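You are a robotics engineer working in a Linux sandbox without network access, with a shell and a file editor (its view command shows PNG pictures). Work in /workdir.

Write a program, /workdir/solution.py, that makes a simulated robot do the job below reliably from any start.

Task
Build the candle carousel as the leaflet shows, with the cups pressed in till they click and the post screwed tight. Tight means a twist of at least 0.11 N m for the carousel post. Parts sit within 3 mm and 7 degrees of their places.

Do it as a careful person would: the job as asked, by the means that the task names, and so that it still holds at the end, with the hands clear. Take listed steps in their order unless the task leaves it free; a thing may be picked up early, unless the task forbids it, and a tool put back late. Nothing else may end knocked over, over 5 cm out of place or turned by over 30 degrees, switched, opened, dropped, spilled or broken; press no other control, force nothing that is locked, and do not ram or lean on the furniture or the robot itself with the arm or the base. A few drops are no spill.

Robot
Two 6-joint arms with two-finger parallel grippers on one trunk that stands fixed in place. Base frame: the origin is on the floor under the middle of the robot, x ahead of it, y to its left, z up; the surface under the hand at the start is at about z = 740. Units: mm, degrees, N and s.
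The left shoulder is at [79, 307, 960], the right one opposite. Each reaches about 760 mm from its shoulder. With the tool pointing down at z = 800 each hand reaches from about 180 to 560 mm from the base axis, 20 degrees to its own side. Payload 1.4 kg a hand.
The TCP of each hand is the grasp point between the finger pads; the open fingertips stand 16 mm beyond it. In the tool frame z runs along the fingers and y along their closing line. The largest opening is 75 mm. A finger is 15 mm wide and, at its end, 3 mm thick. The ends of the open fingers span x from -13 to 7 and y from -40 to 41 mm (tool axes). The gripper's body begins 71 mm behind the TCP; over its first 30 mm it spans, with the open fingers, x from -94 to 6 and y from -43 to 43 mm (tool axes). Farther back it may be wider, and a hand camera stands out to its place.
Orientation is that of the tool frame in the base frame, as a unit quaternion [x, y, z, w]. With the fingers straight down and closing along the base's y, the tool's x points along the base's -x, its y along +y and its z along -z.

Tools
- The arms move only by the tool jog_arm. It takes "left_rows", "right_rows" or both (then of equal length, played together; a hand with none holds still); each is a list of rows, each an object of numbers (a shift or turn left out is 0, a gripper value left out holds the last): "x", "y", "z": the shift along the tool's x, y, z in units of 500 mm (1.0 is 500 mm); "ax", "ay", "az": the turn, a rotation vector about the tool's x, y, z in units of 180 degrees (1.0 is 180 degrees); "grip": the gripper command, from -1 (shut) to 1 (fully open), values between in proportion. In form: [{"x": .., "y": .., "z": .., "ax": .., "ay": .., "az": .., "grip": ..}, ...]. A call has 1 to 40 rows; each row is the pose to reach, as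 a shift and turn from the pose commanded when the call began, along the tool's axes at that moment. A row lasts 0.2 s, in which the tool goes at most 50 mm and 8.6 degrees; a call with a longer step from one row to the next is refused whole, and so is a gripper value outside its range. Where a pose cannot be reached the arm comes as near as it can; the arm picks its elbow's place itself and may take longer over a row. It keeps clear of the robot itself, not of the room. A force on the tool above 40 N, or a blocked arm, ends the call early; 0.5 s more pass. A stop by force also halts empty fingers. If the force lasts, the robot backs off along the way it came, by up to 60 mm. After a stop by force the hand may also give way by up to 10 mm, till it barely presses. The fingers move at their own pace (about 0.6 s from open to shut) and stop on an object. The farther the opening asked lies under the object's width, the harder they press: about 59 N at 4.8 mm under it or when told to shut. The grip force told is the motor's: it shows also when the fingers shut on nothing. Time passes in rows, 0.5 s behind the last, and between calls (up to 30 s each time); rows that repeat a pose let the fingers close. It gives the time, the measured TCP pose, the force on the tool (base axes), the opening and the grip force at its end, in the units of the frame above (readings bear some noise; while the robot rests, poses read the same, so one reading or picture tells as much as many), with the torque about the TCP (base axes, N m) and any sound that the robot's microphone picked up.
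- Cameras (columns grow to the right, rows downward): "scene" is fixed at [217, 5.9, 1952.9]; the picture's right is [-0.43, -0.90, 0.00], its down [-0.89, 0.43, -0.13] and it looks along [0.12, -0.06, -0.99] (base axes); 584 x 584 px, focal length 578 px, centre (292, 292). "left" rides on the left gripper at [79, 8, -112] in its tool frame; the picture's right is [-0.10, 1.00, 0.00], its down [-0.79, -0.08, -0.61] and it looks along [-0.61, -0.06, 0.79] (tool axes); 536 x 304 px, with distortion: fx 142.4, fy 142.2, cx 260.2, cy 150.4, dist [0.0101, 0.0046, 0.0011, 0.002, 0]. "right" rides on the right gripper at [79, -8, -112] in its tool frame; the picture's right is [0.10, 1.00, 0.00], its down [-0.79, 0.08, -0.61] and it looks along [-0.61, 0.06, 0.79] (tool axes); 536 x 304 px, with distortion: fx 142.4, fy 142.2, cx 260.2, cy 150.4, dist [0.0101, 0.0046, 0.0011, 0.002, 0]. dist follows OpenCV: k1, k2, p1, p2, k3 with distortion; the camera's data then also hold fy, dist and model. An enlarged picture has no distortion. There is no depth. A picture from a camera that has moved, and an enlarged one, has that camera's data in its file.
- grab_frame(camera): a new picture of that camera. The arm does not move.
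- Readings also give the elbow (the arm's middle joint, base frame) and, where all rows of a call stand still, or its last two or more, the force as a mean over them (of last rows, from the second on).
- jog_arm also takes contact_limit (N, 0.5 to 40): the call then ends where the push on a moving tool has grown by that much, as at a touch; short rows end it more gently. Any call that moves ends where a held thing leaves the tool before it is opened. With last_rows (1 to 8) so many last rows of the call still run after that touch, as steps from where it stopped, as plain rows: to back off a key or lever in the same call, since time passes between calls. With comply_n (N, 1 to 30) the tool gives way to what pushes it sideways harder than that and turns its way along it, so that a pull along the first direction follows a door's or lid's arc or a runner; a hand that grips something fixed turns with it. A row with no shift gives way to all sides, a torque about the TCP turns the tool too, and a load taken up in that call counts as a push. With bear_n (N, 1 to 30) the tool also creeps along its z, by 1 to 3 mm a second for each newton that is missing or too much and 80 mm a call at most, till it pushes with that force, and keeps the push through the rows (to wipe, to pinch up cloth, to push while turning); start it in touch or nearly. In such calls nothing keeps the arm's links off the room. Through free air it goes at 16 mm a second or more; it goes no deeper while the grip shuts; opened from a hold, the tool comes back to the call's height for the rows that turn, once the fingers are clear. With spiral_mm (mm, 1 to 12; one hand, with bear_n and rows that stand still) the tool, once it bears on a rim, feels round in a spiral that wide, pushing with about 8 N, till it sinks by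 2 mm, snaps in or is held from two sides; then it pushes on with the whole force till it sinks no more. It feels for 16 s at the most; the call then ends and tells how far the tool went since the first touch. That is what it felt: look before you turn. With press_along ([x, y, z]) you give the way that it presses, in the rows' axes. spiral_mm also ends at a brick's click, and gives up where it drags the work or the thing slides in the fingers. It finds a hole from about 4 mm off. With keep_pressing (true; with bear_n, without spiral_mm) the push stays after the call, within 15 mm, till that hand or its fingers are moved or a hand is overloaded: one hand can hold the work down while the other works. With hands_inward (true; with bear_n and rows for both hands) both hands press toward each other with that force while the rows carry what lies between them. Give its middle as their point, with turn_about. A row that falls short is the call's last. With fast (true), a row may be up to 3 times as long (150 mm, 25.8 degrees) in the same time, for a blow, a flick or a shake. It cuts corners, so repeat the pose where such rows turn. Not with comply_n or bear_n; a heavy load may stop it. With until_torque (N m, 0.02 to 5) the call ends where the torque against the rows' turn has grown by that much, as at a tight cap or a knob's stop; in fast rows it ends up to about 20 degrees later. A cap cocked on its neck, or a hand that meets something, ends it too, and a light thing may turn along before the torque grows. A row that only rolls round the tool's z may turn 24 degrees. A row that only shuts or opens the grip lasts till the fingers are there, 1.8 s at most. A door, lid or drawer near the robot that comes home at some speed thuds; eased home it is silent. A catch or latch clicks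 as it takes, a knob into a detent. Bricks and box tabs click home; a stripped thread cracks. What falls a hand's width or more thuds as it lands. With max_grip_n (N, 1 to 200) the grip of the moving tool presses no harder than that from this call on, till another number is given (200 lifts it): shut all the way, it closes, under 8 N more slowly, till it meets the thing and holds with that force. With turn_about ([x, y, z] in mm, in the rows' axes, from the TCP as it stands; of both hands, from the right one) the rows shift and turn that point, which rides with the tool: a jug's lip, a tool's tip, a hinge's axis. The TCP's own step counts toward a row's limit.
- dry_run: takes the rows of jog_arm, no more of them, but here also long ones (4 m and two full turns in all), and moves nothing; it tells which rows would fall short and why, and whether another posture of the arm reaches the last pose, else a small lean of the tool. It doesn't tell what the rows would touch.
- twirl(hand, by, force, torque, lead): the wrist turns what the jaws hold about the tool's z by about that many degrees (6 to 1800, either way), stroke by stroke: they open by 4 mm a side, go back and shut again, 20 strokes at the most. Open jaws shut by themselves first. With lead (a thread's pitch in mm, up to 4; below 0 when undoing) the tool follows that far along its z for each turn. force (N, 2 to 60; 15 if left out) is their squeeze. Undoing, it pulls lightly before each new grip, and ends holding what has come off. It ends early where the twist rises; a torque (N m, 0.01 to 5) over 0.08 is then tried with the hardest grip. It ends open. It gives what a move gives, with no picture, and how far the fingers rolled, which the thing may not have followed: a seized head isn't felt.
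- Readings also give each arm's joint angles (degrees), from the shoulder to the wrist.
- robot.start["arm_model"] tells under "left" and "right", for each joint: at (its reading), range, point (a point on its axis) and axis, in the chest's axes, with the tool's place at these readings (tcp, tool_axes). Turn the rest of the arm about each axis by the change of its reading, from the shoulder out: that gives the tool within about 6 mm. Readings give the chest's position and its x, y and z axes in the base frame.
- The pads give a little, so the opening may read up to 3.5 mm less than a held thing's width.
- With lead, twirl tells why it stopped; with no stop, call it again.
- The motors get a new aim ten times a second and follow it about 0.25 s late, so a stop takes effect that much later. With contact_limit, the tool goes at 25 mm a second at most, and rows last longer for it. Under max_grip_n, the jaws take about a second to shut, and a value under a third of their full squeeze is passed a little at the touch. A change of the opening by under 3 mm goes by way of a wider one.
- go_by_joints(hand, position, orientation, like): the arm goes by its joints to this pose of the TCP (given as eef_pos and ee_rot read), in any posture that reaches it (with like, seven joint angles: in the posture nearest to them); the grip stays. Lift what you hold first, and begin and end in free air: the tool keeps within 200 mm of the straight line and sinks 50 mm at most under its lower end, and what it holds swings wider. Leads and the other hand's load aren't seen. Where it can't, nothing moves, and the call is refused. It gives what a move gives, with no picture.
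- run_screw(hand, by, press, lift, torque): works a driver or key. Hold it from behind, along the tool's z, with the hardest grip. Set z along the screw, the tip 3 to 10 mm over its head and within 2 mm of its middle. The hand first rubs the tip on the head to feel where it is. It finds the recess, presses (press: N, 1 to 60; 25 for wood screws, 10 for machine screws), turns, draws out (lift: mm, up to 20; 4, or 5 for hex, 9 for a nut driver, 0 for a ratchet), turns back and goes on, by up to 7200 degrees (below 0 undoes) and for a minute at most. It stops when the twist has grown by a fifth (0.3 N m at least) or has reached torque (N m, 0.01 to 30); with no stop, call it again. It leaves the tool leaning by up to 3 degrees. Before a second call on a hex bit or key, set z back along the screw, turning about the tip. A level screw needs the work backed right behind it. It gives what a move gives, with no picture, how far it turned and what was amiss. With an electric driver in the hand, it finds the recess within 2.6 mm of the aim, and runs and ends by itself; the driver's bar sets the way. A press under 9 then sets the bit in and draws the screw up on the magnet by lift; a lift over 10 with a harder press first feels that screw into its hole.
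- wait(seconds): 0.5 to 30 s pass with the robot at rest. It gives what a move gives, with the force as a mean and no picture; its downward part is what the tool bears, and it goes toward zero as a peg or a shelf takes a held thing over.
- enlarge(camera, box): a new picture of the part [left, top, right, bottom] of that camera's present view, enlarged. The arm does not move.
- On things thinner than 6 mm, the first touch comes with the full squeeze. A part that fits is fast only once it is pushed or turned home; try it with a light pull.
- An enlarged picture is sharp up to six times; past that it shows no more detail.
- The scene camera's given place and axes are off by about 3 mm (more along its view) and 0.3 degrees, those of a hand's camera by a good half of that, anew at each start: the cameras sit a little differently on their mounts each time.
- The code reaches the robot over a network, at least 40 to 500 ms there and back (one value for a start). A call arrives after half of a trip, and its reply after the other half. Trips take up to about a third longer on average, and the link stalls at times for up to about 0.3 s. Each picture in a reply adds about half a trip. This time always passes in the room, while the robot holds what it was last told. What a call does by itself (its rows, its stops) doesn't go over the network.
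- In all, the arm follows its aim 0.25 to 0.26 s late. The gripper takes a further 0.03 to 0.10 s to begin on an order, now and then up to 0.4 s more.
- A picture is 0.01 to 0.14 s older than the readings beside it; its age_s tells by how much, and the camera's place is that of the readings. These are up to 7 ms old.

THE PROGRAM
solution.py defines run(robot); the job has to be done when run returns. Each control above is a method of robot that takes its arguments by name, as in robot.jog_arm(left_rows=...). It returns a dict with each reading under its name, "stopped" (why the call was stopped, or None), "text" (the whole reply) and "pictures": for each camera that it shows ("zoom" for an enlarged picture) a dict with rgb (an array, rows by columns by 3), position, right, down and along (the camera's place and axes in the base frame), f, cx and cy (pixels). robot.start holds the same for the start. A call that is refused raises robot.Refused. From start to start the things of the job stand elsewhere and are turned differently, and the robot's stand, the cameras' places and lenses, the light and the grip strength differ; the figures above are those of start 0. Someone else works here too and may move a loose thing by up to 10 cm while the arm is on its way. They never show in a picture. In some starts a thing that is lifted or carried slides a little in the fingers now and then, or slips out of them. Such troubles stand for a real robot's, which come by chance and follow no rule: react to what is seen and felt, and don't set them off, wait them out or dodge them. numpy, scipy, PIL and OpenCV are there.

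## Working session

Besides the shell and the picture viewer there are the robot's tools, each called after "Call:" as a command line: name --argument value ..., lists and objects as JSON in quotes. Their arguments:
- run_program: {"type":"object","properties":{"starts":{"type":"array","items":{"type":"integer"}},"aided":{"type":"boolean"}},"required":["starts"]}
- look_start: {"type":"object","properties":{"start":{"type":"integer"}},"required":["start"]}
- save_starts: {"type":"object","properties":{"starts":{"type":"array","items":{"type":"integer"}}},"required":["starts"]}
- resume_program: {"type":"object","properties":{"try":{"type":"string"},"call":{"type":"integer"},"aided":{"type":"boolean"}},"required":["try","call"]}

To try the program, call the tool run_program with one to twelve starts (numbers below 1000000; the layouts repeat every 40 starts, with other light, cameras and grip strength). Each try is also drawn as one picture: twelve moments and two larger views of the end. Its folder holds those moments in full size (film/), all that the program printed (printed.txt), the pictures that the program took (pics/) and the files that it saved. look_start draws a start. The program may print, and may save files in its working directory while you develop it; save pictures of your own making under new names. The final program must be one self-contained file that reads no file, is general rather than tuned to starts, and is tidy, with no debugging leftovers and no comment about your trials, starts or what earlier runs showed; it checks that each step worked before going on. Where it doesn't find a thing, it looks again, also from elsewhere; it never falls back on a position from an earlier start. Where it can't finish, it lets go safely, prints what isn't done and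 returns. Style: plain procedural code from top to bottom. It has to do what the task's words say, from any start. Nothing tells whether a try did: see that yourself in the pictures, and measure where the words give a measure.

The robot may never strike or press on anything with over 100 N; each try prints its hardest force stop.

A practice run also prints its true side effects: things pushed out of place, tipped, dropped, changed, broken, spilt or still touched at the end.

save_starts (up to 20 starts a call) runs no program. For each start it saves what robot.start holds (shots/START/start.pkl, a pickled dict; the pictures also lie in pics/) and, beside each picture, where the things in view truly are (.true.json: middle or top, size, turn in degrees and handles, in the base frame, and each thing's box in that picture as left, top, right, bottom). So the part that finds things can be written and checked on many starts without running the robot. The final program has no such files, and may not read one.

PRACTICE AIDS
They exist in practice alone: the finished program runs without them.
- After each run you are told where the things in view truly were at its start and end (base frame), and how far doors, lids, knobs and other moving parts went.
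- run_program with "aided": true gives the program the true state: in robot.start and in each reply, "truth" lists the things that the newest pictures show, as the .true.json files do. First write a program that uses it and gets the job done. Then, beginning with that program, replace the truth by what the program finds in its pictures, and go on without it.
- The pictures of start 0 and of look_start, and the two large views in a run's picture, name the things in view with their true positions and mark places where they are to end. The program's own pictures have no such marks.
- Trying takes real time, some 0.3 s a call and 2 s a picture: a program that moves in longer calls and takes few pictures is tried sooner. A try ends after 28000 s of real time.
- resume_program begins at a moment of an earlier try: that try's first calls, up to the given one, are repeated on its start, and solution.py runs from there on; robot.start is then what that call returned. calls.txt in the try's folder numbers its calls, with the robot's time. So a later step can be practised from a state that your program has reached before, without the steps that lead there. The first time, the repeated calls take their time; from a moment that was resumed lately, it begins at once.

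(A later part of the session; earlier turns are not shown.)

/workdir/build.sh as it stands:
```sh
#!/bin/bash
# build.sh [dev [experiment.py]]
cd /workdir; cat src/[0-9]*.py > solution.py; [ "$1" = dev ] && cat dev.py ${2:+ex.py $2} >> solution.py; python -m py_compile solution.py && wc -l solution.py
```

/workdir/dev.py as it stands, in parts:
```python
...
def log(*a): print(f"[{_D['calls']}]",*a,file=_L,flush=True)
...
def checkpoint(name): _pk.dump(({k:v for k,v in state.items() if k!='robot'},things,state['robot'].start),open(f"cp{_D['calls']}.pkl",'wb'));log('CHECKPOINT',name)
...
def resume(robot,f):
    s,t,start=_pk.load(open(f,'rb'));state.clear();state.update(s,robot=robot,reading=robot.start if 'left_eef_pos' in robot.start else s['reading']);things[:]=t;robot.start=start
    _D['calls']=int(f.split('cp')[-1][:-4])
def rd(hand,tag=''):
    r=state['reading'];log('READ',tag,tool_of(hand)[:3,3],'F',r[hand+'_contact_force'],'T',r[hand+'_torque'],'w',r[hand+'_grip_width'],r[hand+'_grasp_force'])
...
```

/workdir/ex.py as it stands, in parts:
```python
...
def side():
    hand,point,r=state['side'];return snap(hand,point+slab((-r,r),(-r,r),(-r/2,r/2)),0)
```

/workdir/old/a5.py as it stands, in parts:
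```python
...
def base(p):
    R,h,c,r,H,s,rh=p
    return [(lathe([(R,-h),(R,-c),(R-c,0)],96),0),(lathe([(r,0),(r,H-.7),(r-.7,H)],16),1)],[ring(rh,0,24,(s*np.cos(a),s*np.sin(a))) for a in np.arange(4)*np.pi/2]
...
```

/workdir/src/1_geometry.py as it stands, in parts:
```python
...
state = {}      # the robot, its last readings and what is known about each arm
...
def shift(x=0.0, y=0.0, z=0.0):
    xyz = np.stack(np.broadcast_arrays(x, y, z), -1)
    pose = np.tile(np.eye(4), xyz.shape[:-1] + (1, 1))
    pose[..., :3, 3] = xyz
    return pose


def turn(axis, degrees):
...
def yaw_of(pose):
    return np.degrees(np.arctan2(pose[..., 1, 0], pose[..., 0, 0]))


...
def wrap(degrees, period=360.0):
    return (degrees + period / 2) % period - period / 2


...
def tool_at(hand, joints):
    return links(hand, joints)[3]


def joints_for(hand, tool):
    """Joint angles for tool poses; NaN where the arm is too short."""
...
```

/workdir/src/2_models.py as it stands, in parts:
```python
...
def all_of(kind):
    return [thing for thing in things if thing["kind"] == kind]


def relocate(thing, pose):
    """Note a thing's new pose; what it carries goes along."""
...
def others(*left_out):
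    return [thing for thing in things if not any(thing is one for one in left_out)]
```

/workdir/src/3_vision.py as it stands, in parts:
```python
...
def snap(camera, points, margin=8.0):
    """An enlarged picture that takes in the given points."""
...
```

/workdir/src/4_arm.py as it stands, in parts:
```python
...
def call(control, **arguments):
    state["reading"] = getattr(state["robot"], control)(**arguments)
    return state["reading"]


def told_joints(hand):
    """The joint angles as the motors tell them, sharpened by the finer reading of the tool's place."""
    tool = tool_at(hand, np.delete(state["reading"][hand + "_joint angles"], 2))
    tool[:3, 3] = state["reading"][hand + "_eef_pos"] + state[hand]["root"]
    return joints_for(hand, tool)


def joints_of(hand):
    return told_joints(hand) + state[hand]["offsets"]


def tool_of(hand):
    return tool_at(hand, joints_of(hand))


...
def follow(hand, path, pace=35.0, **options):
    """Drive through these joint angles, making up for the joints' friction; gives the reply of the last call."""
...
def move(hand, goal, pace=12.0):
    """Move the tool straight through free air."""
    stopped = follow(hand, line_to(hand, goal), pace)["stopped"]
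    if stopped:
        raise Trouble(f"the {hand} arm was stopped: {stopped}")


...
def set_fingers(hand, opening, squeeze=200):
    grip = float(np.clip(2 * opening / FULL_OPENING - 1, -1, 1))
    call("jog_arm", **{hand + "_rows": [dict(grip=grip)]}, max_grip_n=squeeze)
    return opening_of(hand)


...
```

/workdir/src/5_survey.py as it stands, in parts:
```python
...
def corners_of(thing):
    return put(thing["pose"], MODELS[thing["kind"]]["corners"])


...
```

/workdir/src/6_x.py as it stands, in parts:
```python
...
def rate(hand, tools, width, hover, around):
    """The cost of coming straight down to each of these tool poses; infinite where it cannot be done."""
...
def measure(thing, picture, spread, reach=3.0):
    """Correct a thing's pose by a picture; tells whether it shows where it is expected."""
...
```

View /workdir/v/a.png

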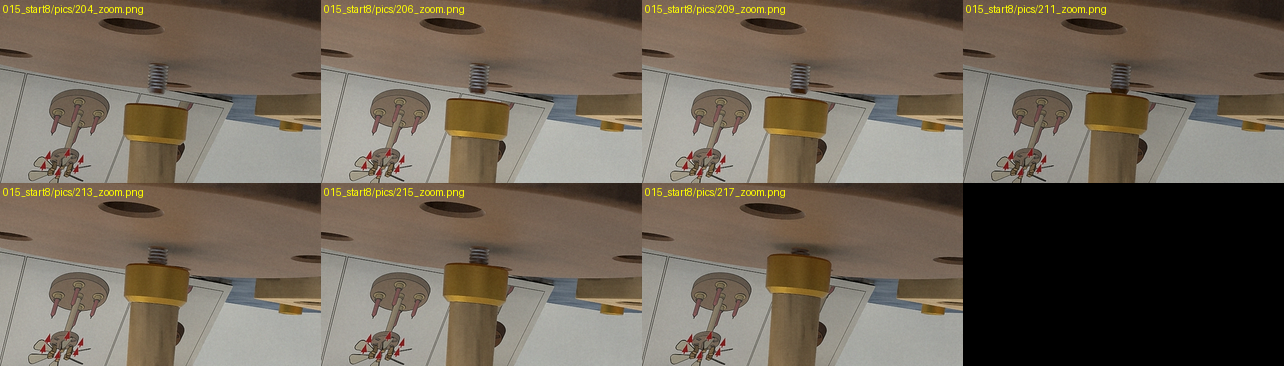

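```bash
cd /workdir && cat > e3.py <<'E'
def experiment(robot):
    resume(robot,'/workdir/runs/015_start8/cp173.pkl')
    hand='left';arm=state[hand]
    move(hand,shift(z=30)@tool_of(hand))
    log(told_joints(hand))
    def step(d,hold,n=1,tag=''):
        T=tool_of(hand);q=told_joints(hand);v=T[:3,:3].T@np.array(d,float)/500
        rows=[dict(x=v[0]*(k+1)/n,y=v[1]*(k+1)/n,z=v[2]*(k+1)/n) for k in range(n)]
        r=call('jog_arm',left_rows=rows+rows[-1:]*hold)
        log(tag,d,hold,n,'got',(tool_of(hand)-T)[:3,3].round(1),'dq',told_joints(hand)-q,'raw',np.delete(r['left_joint angles'],2),'t',r['time'])
    for k in range(4): step((0,0,0),0,1,'zero')
    for k in range(8): step((0,0,-1),0)
    for k in range(8): step((0,0,-1),4)
    for k in range(6): step((0,0,1),4)
    for k in range(6): step((0,0,3),0,6)
    for k in range(3):
        T=tool_of(hand);call('wait',seconds=1);log('wait',(tool_of(hand)-T)[:3,3])
E
./build.sh dev e3.py
```

```text
1349 solution.py
```

Call:
resume_program --try "015_start8" --call 173

```text
start 8: the program ran to its end; ended at 321 s after 36 calls; force stops 0; side effects: carousel post is still touched; picture: runs/016_start8/film.png
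truly, at the start (base frame, mm): carousel base middle [448.0, -1.0, 756.0], turned -89.0 degrees; small red candle middle [488.0, 333.0, 788.0], turned -92.0 degrees; small red candle middle [486.0, 293.0, 788.0], turned -92.0 degrees; small red candle middle [484.0, 253.0, 788.0], turned -92.0 degrees; small red candle middle [482.0, 213.0, 788.0], turned -92.0 degrees; rotor hub middle [269.0, -196.0, 762.0], turned 163.0 degrees; rotor vane middle [352.0, -408.0, 750.0], turned -64.0 degrees; rotor vane middle [440.0, -196.0, 763.0], turned -160.0 degrees; rotor vane middle [563.0, -145.0, 750.0], turned -43.0 degrees; rotor vane middle [539.0, -334.0, 750.0], turned -127.0 degrees; rotor vane middle [551.0, -410.0, 750.0], turned -4.0 degrees; rotor vane middle [280.0, -77.0, 750.0], turned 67.0 degrees; candle cup middle [388.0, 279.0, 754.0], turned -83.0 degrees; candle cup middle [376.0, 140.0, 754.0], turned 111.0 degrees; candle cup middle [429.0, 482.0, 754.0], turned 28.0 degrees; candle cup middle [576.0, 258.0, 754.0], turned 88.0 degrees
truly, at the end (base frame, mm): carousel base middle [448.0, -1.0, 756.0], turned -89.0 degrees; small red candle middle [488.0, 333.0, 788.0], turned -93.0 degrees; small red candle middle [486.0, 293.0, 788.0], turned -93.0 degrees; small red candle middle [484.0, 253.0, 788.0], turned -93.0 degrees; small red candle middle [482.0, 213.0, 788.0], turned -93.0 degrees; rotor hub middle [269.0, -196.0, 762.0], turned 163.0 degrees; rotor vane middle [352.0, -408.0, 750.0], turned -64.0 degrees; rotor vane middle [440.0, -196.0, 763.0], turned -160.0 degrees; rotor vane middle [563.0, -145.0, 750.0], turned -43.0 degrees; rotor vane middle [539.0, -334.0, 750.0], turned -127.0 degrees; rotor vane middle [551.0, -410.0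, 750.0], turned -4.0 degrees; rotor vane middle [280.0, -77.0, 750.0], turned 67.0 degrees; candle cup middle [388.0, 279.0, 754.0], turned -83.0 degrees; candle cup middle [376.0, 140.0, 754.0], turned 111.0 degrees; candle cup middle [429.0, 482.0, 754.0], turned 28.0 degrees; candle cup middle [576.0, 258.0, 754.0], turned 88.0 degrees
```

```bash
cd /workdir && cut -c1-170 runs/016_start8/dev.txt
```

```text
[174] [ 37.31  44.02  46.22  69.46  85.9  -13.19]
[175] zero (0, 0, 0) 0 1 got [ 0.  -0.   0.1] dq [ 0.    0.01 -0.04  0.03  0.    0.  ] raw [ 37.3  44.1  46.   69.6  85.9 -13.2] t 267.7
[176] zero (0, 0, 0) 0 1 got [0. 0. 0.] dq [0. 0. 0. 0. 0. 0.] raw [ 37.3  44.1  46.   69.6  85.9 -13.2] t 268.7
[177] zero (0, 0, 0) 0 1 got [0. 0. 0.] dq [0. 0. 0. 0. 0. 0.] raw [ 37.3  44.1  46.   69.6  85.9 -13.2] t 269.7
[178] zero (0, 0, 0) 0 1 got [0. 0. 0.] dq [0. 0. 0. 0. 0. 0.] raw [ 37.3  44.1  46.   69.6  85.9 -13.2] t 270.7
[179]  (0, 0, -1) 0 1 got [-0.1  0.7 -1.3] dq [-0.05  0.02  0.24 -0.05 -0.02 -0.15] raw [ 37.3  44.1  46.4  69.4  85.9 -13.3] t 271.7
[180]  (0, 0, -1) 0 1 got [-0.3 -0.5 -0.4] dq [ 0.06 -0.01  0.1  -0.1   0.02  0.16] raw [ 37.3  44.1  46.4  69.4  85.9 -13.2] t 272.7
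[181]  (0, 0, -1) 0 1 got [ 0.2  0.3 -0. ] dq [-0.04 -0.01  0.01 -0.   -0.01 -0.04] raw [ 37.3  44.1  46.4  69.4  85.9 -13.2] t 273.7
[182]  (0, 0, -1) 0 1 got [ 0.3 -0.1 -1.4] dq [-0.01  0.16  0.03 -0.09 -0.   -0.01] raw [ 37.3  44.1  46.8  69.1  85.9 -13.2] t 274.7
[183]  (0, 0, -1) 0 1 got [-0.1 -0.2 -1.2] dq [ 0.03 -0.09  0.44 -0.35  0.01  0.02] raw [ 37.3  44.1  47.   68.9  85.9 -13.2] t 275.7
[184]  (0, 0, -1) 0 1 got [-0.   0.1 -1.4] dq [-0.01 -0.14  0.57 -0.43 -0.   -0.01] raw [ 37.3  44.1  47.3  68.6  85.9 -13.2] t 276.7
[185]  (0, 0, -1) 0 1 got [-0.2 -0.1 -2.4] dq [ 0.02  0.1   0.35 -0.25  0.01  0.02] raw [ 37.3  44.   48.   68.2  85.9 -13.2] t 277.7
[186]  (0, 0, -1) 0 1 got [-0.5  0.1 -2.4] dq [ 0.03 -0.19  0.87 -0.58  0.01  0.03] raw [ 37.3  44.   48.5  67.8  85.9 -13.2] t 278.7
[187]  (0, 0, -1) 4 1 got [ 0.8 -0.1 -1.1] dq [-0.05  0.18 -0.06 -0.12 -0.02 -0.05] raw [ 37.3  44.   48.8  67.5  85.9 -13.2] t 280.5
[188]  (0, 0, -1) 4 1 got [0. 0. 0.] dq [0. 0. 0. 0. 0. 0.] raw [ 37.3  44.   48.8  67.5  85.9 -13.2] t 282.2
[189]  (0, 0, -1) 4 1 got [ 0.3 -0.1  0. ] dq [-0.01  0.11 -0.2   0.08 -0.   -0.01] raw [ 37.3  44.   48.8  67.5  85.9 -13.2] t 284.1
[190]  (0, 0, -1) 4 1 got [-0.5 -0.1 -2.1] dq [ 0.05 -0.27  0.96 -0.69  0.02  0.04] raw [ 37.3  44.   49.3  67.   85.9 -13.2] t 285.8
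[191]  (0, 0, -1) 4 1 got [-0.1  0.2 -2.2] dq [-0.01  0.1   0.3  -0.2  -0.   -0.01] raw [ 37.3  44.   49.8  66.7  85.9 -13.2] t 287.6
[192]  (0, 0, -1) 4 1 got [ 0.8 -0.2 -0.2] dq [-0.04  0.11 -0.12 -0.08 -0.01 -0.04] raw [ 37.3  44.   49.9  66.5  85.9 -13.2] t 289.4
[193]  (0, 0, -1) 4 1 got [0. 0. 0.] dq [0. 0. 0. 0. 0. 0.] raw [ 37.3  44.   49.9  66.5  85.9 -13.2] t 291.1
[194]  (0, 0, -1) 4 1 got [-0.6  0.1 -1.9] dq [ 0.03 -0.16  0.69 -0.44  0.01  0.03] raw [ 37.3  43.9  50.4  66.2  85.9 -13.2] t 292.9
[195]  (0, 0, 1) 4 1 got [-0.  0. -0.] dq [-0.   -0.15  0.28 -0.23 -0.   -0.  ] raw [ 37.3  43.9  50.4  66.1  85.9 -13.2] t 294.7
[196]  (0, 0, 1) 4 1 got [ 0.2 -0.5  1.3] dq [ 0.03  0.4  -1.01  0.71  0.01  0.03] raw [ 37.3  44.   50.1  66.4  85.9 -13.2] t 296.5
[197]  (0, 0, 1) 4 1 got [-0.1  0.1  0.1] dq [-0.   -0.2   0.34 -0.24 -0.   -0.  ] raw [ 37.3  44.   50.   66.4  85.9 -13.2] t 298.3
[198]  (0, 0, 1) 4 1 got [ 0.  -0.   0.1] dq [ 0.    0.01 -0.03  0.03  0.    0.  ] raw [ 37.3  44.   50.   66.4  85.9 -13.2] t 300.1
[199]  (0, 0, 1) 4 1 got [ 0.  -0.   1.3] dq [ 0.    0.08 -0.44  0.36  0.   -0.  ] raw [ 37.3  44.   49.7  66.7  85.9 -13.2] t 301.9
[200]  (0, 0, 1) 4 1 got [0.1 0.2 2. ] dq [-0.03 -0.2  -0.08  0.08 -0.01 -0.02] raw [ 37.3  44.   49.2  67.   85.9 -13.2] t 303.7
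[201]  (0, 0, 3) 0 6 got [-0.2  0.4  3.6] dq [-0.02  0.11 -1.02  0.92 -0.01 -0.02] raw [ 37.3  44.   48.4  67.8  85.9 -13.2] t 305.7
[202]  (0, 0, 3) 0 6 got [0.1 0.1 3.8] dq [-0.02 -0.02 -0.81  0.63 -0.01 -0.02] raw [ 37.3  44.   47.5  68.5  85.9 -13.2] t 307.7
[203]  (0, 0, 3) 0 6 got [ 0.5 -0.5  5.4] dq [ 0.01  0.42 -1.95  1.34  0.    0.01] raw [ 37.3  44.4  45.6  69.8  85.9 -13.2] t 309.7
[204]  (0, 0, 3) 0 6 got [-0.4  0.6  1.7] dq [-0.02  0.07 -0.53  0.57 -0.01 -0.12] raw [ 37.3  44.4  45.2  70.3  85.9 -13.3] t 311.6
[205]  (0, 0, 3) 0 6 got [-0.3  0.1  3.4] dq [ 0.01  0.24 -1.23  0.98  0.    0.01] raw [ 37.3  44.7  43.9  71.3  85.9 -13.3] t 313.6
[206]  (0, 0, 3) 0 6 got [-0.6 -0.5  2.4] dq [ 0.08  0.03 -0.6   0.47 -0.01  0.08] raw [ 37.4  44.8  43.   72.   85.9 -13.2] t 315.6
[207] wait [0. 0. 0.]
[208] wait [ 0.  -0.   0.1]
[209] wait [ 0.   -0.    0.01]
[209] END real 165 s cpu 1 s
```

```bash
cd /workdir && python - <<'E'
def sub(f,a,b,n=1):
    s=open(f).read(); assert s.count(a)>=1,(f,a); open(f,'w').write(s.replace(a,b))
sub('src/4_arm.py','''def told_joints(hand):
    """The joint angles as the motors tell them, sharpened by the finer reading of the tool's place."""
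    tool = tool_at(hand, np.delete(state["reading"][hand + "_joint angles"], 2))
    tool[:3, 3] = state["reading"][hand + "_eef_pos"] + state[hand]["root"]
    return joints_for(hand, tool)


def joints_of(hand):
    return told_joints(hand) + state[hand]["offsets"]
''','''def joints_of(hand):
    return np.delete(state["reading"][hand + "_joint angles"], 2) + state[hand]["offsets"]
''')
E
cat > e4.py <<'E'
def experiment(robot):
    resume(robot,'/workdir/runs/015_start8/cp185.pkl')
    hand='left';arm=state[hand];base=all_of('base')[0];post=arm['load']
    move(hand,shift(z=-2)@tool_of(hand));rd(hand);side()
    tool=tool_of(hand);axis=shift(*(tool@arm['in hand']@shift(z=146))[:3,3])
    def at(a): return axis@turn(Z,a)@inv(axis)@tool
    A=np.arange(-180,181,5.);c=rate(hand,at(A),20,0,others(post,base));log(A[np.isfinite(c)],c[np.isfinite(c)].round())
    ok=np.isfinite(c);lo=hi=36
    while ok[lo-1]: lo-=1
    while ok[hi+1]: hi+=1
    lo,hi=A[lo]+5,A[hi]-5;now=0
    for k in range(12):
        r=follow(hand,joints_for(hand,at(np.arange(now,lo-1,-5.))),until_torque=0.13)
        got=yaw_of(tool_of(hand)@inv(tool));rd(hand,f'{k} turned {got-now:.0f}')
        relocate(post,tool_of(hand)@arm['in hand'])
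        measure(base,snap(hand,corners_of(base)),(4,4,1.5,1,1,4),6);side()
        checkpoint('s')
        if r['stopped'] or abs(wrap(yaw_of(base['pose'])-46.4,90))>8: break
        set_fingers(hand,32)
        follow(hand,joints_for(hand,at(np.arange(got,hi+1,5.))));now=hi
        set_fingers(hand,0)
    set_fingers(hand,32);side()
E
./build.sh dev e4.py
```

```text
1347 solution.py
```

Call:
resume_program --try "015_start8" --call 185

```text
start 8: the program ran to its end; ended at 284 s after 7 calls; force stops 0; side effects: none; picture: runs/017_start8/film.png
truly, at the start (base frame, mm): carousel base middle [448.0, -1.0, 756.0], turned -89.0 degrees; small red candle middle [488.0, 333.0, 788.0], turned -92.0 degrees; small red candle middle [486.0, 293.0, 788.0], turned -92.0 degrees; small red candle middle [484.0, 253.0, 788.0], turned -92.0 degrees; small red candle middle [482.0, 213.0, 788.0], turned -92.0 degrees; rotor hub middle [269.0, -196.0, 762.0], turned 163.0 degrees; rotor vane middle [352.0, -408.0, 750.0], turned -64.0 degrees; rotor vane middle [440.0, -196.0, 763.0], turned -160.0 degrees; rotor vane middle [563.0, -145.0, 750.0], turned -43.0 degrees; rotor vane middle [539.0, -334.0, 750.0], turned -127.0 degrees; rotor vane middle [551.0, -410.0, 750.0], turned -4.0 degrees; rotor vane middle [280.0, -77.0, 750.0], turned 67.0 degrees; candle cup middle [388.0, 279.0, 754.0], turned -83.0 degrees; candle cup middle [376.0, 140.0, 754.0], turned 111.0 degrees; candle cup middle [429.0, 482.0, 754.0], turned 28.0 degrees; candle cup middle [576.0, 258.0, 754.0], turned 88.0 degrees
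truly, at the end (base frame, mm): carousel base middle [454.0, -1.0, 756.0], turned -98.0 degrees; small red candle middle [488.0, 333.0, 788.0], turned -93.0 degrees; small red candle middle [486.0, 293.0, 788.0], turned -93.0 degrees; small red candle middle [484.0, 253.0, 788.0], turned -93.0 degrees; small red candle middle [482.0, 213.0, 788.0], turned -93.0 degrees; rotor hub middle [269.0, -196.0, 762.0], turned 163.0 degrees; rotor vane middle [352.0, -408.0, 750.0], turned -64.0 degrees; rotor vane middle [440.0, -196.0, 763.0], turned -160.0 degrees; rotor vane middle [563.0, -145.0, 750.0], turned -43.0 degrees; rotor vane middle [539.0, -334.0, 750.0], turned -127.0 degrees; rotor vane middle [551.0, -410.0, 750.0], turned -4.0 degrees; rotor vane middle [280.0, -77.0, 750.0], turned 67.0 degrees; candle cup middle [388.0, 279.0, 754.0], turned -83.0 degrees; candle cup middle [376.0, 140.0, 754.0], turned 111.0 degrees; candle cup middle [429.0, 482.0, 754.0], turned 28.0 degrees; candle cup middle [576.0, 258.0, 754.0], turned 88.0 degrees
```

```bash
cd /workdir && cut -c1-250 runs/017_start8/dev.txt | grep -v CHECK
```

```text
[186] READ  [444.23  -0.98 923.3 ] F [0.6, -1.5, 1.0] T [-0.12, -0.15, 0.0] w 18.6 51.0
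[187] [-60. -55. -50. -45. -40. -35. -30. -25. -20. -15. -10.  -5.   0.   5.  10.  15.  20.  25.  30.  35.  40.  45.  50.  55.  60.  65.  70.  75.  80.] [28. 16. 10.  9.  9.  9.  8.  8.  8.  8.  8.  7.  7.  7.  7.  7.  7.  7.  8.  8.  8.  8.  9.  9. 
[188] READ 0 turned -55 [450.62  -2.62 922.92] F [-2.3, 1.5, -1.8] T [-0.12, 0.0, 0.04] w 18.6 50.6
[189] fit measure base pic 189 q 0.77 at [451.5  -6.9 761.2] [36.8  0.7 -1.2] d [ 6.09 -1.76  0.6 ] rot 9.8
[192] END real 32 s cpu 1 s
```

```bash
cd /workdir; wc -l src/*.py dev.py ex.py; cat src/1_geometry.py src/2_models.py
```

```text
  132 src/1_geometry.py
  140 src/2_models.py
  270 src/3_vision.py
  252 src/4_arm.py
  256 src/5_survey.py
  156 src/6_x.py
   86 dev.py
   33 ex.py
 1325 total
"""Build the candle carousel: post, four cups, four candles, hub and six vanes.

Poses are 4x4 matrices in the base frame; units are mm, degrees and N.
"""
import cv2
import numpy as np
from numpy.linalg import inv, norm
from scipy.optimize import least_squares
from scipy.sparse.csgraph import dijkstra
from scipy.spatial import ConvexHull
from scipy.spatial.transform import Rotation

TABLE = 740.0
HANDS = ("left", "right")
SIDE = {"left": 1.0, "right": -1.0}
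X, Y, Z = 0, 1, 2

state = {}      # the robot, its last readings and what is known about each arm
things = []     # everything found on the table
dice = np.random.default_rng(0)


class Trouble(Exception):
    """A step did not work out."""


# ---------------------------------------------------------------- geometry

def shift(x=0.0, y=0.0, z=0.0):
    xyz = np.stack(np.broadcast_arrays(x, y, z), -1)
    pose = np.tile(np.eye(4), xyz.shape[:-1] + (1, 1))
    pose[..., :3, 3] = xyz
    return pose


def turn(axis, degrees):
    angle = np.radians(degrees)
    i, j = (axis + 1) % 3, (axis + 2) % 3
    pose = np.tile(np.eye(4), np.shape(angle) + (1, 1))
    pose[..., i, i] = pose[..., j, j] = np.cos(angle)
    pose[..., j, i] = np.sin(angle)
    pose[..., i, j] = -np.sin(angle)
    return pose


def pose_of(rotation, position):
    pose = shift(*position)
    pose[:3, :3] = rotation
    return pose


def put(pose, points):
    """The points of a frame, seen from the frame in which its pose is given."""
    return np.asarray(points) @ np.swapaxes(pose[..., :3, :3], -1, -2) + pose[..., None, :3, 3]


def as_step(pose):
    """A pose as shift and rotation vector."""
    return np.r_[pose[:3, 3], Rotation.from_matrix(pose[:3, :3]).as_rotvec(degrees=True)]


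def from_step(step):
    return pose_of(Rotation.from_rotvec(step[3:], degrees=True).as_matrix(), step[:3])


def yaw_of(pose):
    return np.degrees(np.arctan2(pose[..., 1, 0], pose[..., 0, 0]))


def tilt_of(pose):
    return np.degrees(np.arccos(np.clip(pose[..., 2, 2], -1, 1)))


def wrap(degrees, period=360.0):
    return (degrees + period / 2) % period - period / 2


def grid(*axes):
    """All combinations of the given values, as one flat array for each."""
    return [a.ravel() for a in np.meshgrid(*axes, indexing="ij")]


# ---------------------------------------------------------------- kinematics

JOINT_LOW = np.array([-148.0, -88, 2, -88, 2, -118])
JOINT_HIGH = np.array([173.0, 118, 175, 88, 178, 118])
UPPER_ARM, FOREARM, ELBOW_OFFSET, WRIST = 264.0, 245.0, 60.0, 74.0
FLANGE = shift(166.3, 0, -44) @ turn(Y, 90)


def arm_root(hand):
    return shift(60, 300 * SIDE[hand], 960) @ shift(*state[hand]["root"])


def links(hand, joints):
    """The frames of upper arm, forearm, wrist and tool."""
    s = SIDE[hand]
    q = np.moveaxis(np.asarray(joints, float), -1, 0)
    upper = arm_root(hand) @ turn(Z, -s * q[0]) @ shift(20) @ turn(Y, q[1])
    fore = upper @ shift(z=UPPER_ARM) @ turn(Y, q[2] - 90)
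    wrist = fore @ shift(FOREARM, 0, ELBOW_OFFSET) @ turn(Y, q[3])
    tool = wrist @ shift(WRIST) @ turn(Z, s * (q[4] - 90)) @ turn(X, -s * q[5]) @ FLANGE
    return upper, fore, wrist, tool


def pointing(azimuth, lean):
    """The tool turned this way about the vertical, its fingers leaning forward from straight down."""
    return turn(Z, azimuth) @ turn(Y, 180 - lean)


def tool_at(hand, joints):
    return links(hand, joints)[3]


def joints_for(hand, tool):
    """Joint angles for tool poses; NaN where the arm is too short."""
    s = SIDE[hand]
    centre = inv(arm_root(hand)) @ tool @ inv(FLANGE)
    bearing = np.degrees(np.arctan2(centre[..., 1, 3], centre[..., 0, 3]))
    m = turn(Z, -bearing) @ centre
    pitch = np.arctan2(-m[..., 2, 0], m[..., 0, 0])
    out = m[..., 0, 3] - 20 - WRIST * np.cos(pitch)
    up = m[..., 2, 3] + WRIST * np.sin(pitch)
    fore = np.hypot(FOREARM, ELBOW_OFFSET)
    cosine = (out ** 2 + up ** 2 - UPPER_ARM ** 2 - fore ** 2) / (2 * UPPER_ARM * fore)
    bend = np.arccos(np.where(abs(cosine) < 1, cosine, np.nan))
    shoulder = np.arctan2(out, up) - np.arctan2(fore * np.sin(bend), UPPER_ARM + fore * np.cos(bend))
    elbow = bend + np.arctan2(ELBOW_OFFSET, FOREARM)
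    swing = np.arcsin(np.clip(m[..., 1, 0], -1, 1))
    roll = np.arctan2(-m[..., 1, 2], m[..., 1, 1])
    return np.degrees(np.stack([-s * np.radians(bearing), shoulder, elbow, pitch - shoulder - elbow + np.pi / 2,
                                np.pi / 2 + s * swing, -s * roll], -1))


# ---------------------------------------------------------------- shapes of the things

def ring(radius, z=0.0, count=24):
    angle = np.arange(count) * 2 * np.pi / count
    return np.c_[radius * np.cos(angle), radius * np.sin(angle), np.full(count, z)]


def lathe(*profile, count=24):
    return np.vstack([ring(radius, z, count) for radius, z in profile])


def oblong(half_x, half_y, z=0.0):
    return np.array([[half_x, half_y, z], [-half_x, half_y, z], [-half_x, -half_y, z], [half_x, -half_y, z]], float)


def slab(xs, ys, zs):
    return np.column_stack(grid(xs, ys, zs)).astype(float)


def make_model(solids, holes=(), step=1.2):
    """A shape of convex solids (corners, colour) and holes in the first one, with points sampled along all edges.

    A hole is its outline on top and, if it is chamfered, the outline below the chamfer.
    """
    edges, planes = [], []
    for number, (corners, _) in enumerate(solids):
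        hull = ConvexHull(corners)
        planes.append(np.unique(hull.equations.round(5), axis=0))
        for face, (vertices, neighbours) in enumerate(zip(hull.simplices, hull.neighbors)):
            for k, other in enumerate(neighbours):
                first, second = hull.equations[[face, other], :3]
                if other > face and first @ second < 0.99999:
                    edges.append(np.r_[corners[np.delete(vertices, k)].ravel(), first, second, number])
    for hole in holes:
        for outline in hole:
            for start, end, top in zip(outline, np.roll(outline, -1, 0), hole[0]):
                facing = np.array([0, 0, 1.0]) if np.all(start == top) else np.cross(top - start, end - start)
                edges.append(np.r_[start, end, np.tile(facing / norm(facing), 2), -1])
    edges = np.array(edges)
    length = norm(edges[:, 3:6] - edges[:, :3], axis=1)
    count = np.maximum(1, np.round(length / step)).astype(int)
    where = np.concatenate([(np.arange(n) + 0.5) / n for n in count])[:, None]
    each = np.repeat(edges, count, 0)
    span = each[:, 3:6] - each[:, :3]
    corners = np.vstack([solid[0] for solid in solids])
    middle = (corners.min(0) + corners.max(0)) / 2
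    return dict(solids=solids, holes=holes, planes=planes, corners=corners, middle=middle,
                radius=norm(corners - middle, axis=1).max(), point=each[:, :3] + where * span,
                along=span / norm(span, axis=1, keepdims=True), first=each[:, 6:9], second=each[:, 9:12],
                solid=each[:, 12].astype(int), length=np.repeat(length / count, count))


def vane_solids():
    """Block, peg and pitched blade; the origin is under the block, x runs along the blade."""
    block = np.vstack([oblong(7.35, 5.35, z) for z in (0, 18)]
                      + [oblong(a, b, z) for z in (0.65, 17.35) for a, b in ((8, 5.35), (7.35, 6))])
    peg = np.vstack([oblong(6, 3.5), oblong(6, 3.5, -10.5), oblong(4.8, 2.3, -12)])
    arc = np.radians([0, 22, 44, 66, 88, 105])
    half = np.vstack([[8, 5.2], np.c_[60 + 12 * np.cos(arc), 6.4 + 12 * np.sin(arc)]])
    blade = [(x, side * y, z) for x, y in half for side in (-1, 1) for z in (-1.2, 1.2)]
    return [(block, "wood"), (peg, "wood"), (put(BLADE, blade), "white")]


def finger_solids(opening):
    """The two fingers in the tool frame, each as a tip and a root."""
    tip = slab((-6, 4.7), (0.25, 2.5), [16]), slab((-8, 6.3), (0.25, 3), [14])
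    middle = slab((-29, 6.3), (0.7, 7.4), [-12])
    root = slab((-75, 6.2), (2.3, 26), [-55])
    return [(np.vstack(part) * [1, side, 1] + [0, side * opening / 2, 0], "dark")
            for part in ((*tip, middle), (middle, root)) for side in (-1, 1)]


def holes_at(seats, *outlines):
    return [[put(seat, outline) for outline in outlines] for seat in seats]


def moved(solids, pose):
    return [(put(pose, corners), colour) for corners, colour in solids]


BLADE = shift(z=11) @ turn(X, 35)
BASE_HEIGHT = 20.0
CUP_HOLES = turn(Z, 90.0 * np.arange(4)) @ shift(62)
SOCKETS = turn(Z, 60.0 * np.arange(6)) @ shift(32)
RACKED_CANDLES = shift(40.0 * np.arange(4) - 90, 0, 8)
RACKED_POST = shift(85, 0, 8)

CANDLE = [(lathe((6.25, 0), (6.25, 65), (1.5, 74)), "red")]
POST = [(lathe((10, 14.5), (10, 159), (8, 161)), "wood"), (lathe((12.3, 0), (13, 0.7), (13, 12.5), (11, 14.5)), "brass"),
        (lathe((3, 161), (3, 193), (2, 194), count=12), "steel")]
CANDLE_RACK = [(slab((-114.6, 114.6), (-29.8, 29.8), (0, 27.6)), "wood")]
RACK_HOLES = holes_at(RACKED_CANDLES, ring(8.1, 19.6)) + holes_at([RACKED_POST], ring(14.8, 19.6))
MODELS = {
    "base": make_model([(lathe((90, -BASE_HEIGHT), (90, -0.7), (89.3, 0), count=96), "brown"),
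                        (lathe((3.7, 0), (3.7, 11.5), (3, 12.3), count=16), "steel")],
                       holes_at(CUP_HOLES, ring(8.9), ring(7.6, -1.3)), 2.0),
    "post": make_model(POST, step=2.5),
    "cup": make_model([(lathe((10.5, 0), (10.5, 14.5), (10, 15)), "brass"),
                       (lathe((18, 0), (18, -1), (10.3, -3.2), count=32), "brass"),
                       (lathe((7.3, -3.2), (7.3, -13)), "brass")], [[ring(8.3, 15), ring(6.5, 13)]]),
    "candle": make_model(CANDLE),
    "hub": make_model([(lathe((44, -17), (44, 0), count=48), "brown"), (lathe((11, 0), (11, 24), (8, 27)), "brown")],
                      holes_at(SOCKETS, oblong(7.45, 4.95), oblong(6.2, 3.65, -1.3))),
    "vane": make_model(vane_solids()),
    "candle rack": make_model(CANDLE_RACK, RACK_HOLES, 3),
    "full rack": make_model(CANDLE_RACK + moved(POST, RACKED_POST)
                            + [solid for seat in RACKED_CANDLES for solid in moved(CANDLE, seat)], RACK_HOLES, 3),
    "vane rack": make_model([(slab((-149.6, 149.6), (-19.8, 19.8), (0, 25.6)), "wood")],
                            holes_at(shift(50.0 * np.arange(6) - 125, 0, 25.6), oblong(4.2, 6.6)), 3),
    "leaflet": make_model([(np.vstack([slab((0, 300), (-215, 215), [0]), slab((150, 160), (-215, 215), [265])]),
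                            "white")], step=8),
}


def add_thing(kind, pose, on=None):
    things.append(dict(kind=kind, pose=pose, on=on, done=False))
    return things[-1]


def all_of(kind):
    return [thing for thing in things if thing["kind"] == kind]


def relocate(thing, pose):
    """Note a thing's new pose; what it carries goes along."""
    change = pose @ inv(thing["pose"])
    thing["pose"] = pose
    for other in things:
        if other["on"] is thing:
            relocate(other, change @ other["pose"])


def middle_of(thing):
    return put(thing["pose"], [MODELS[thing["kind"]]["middle"]])[0]


def others(*left_out):
    return [thing for thing in things if not any(thing is one for one in left_out)]
```

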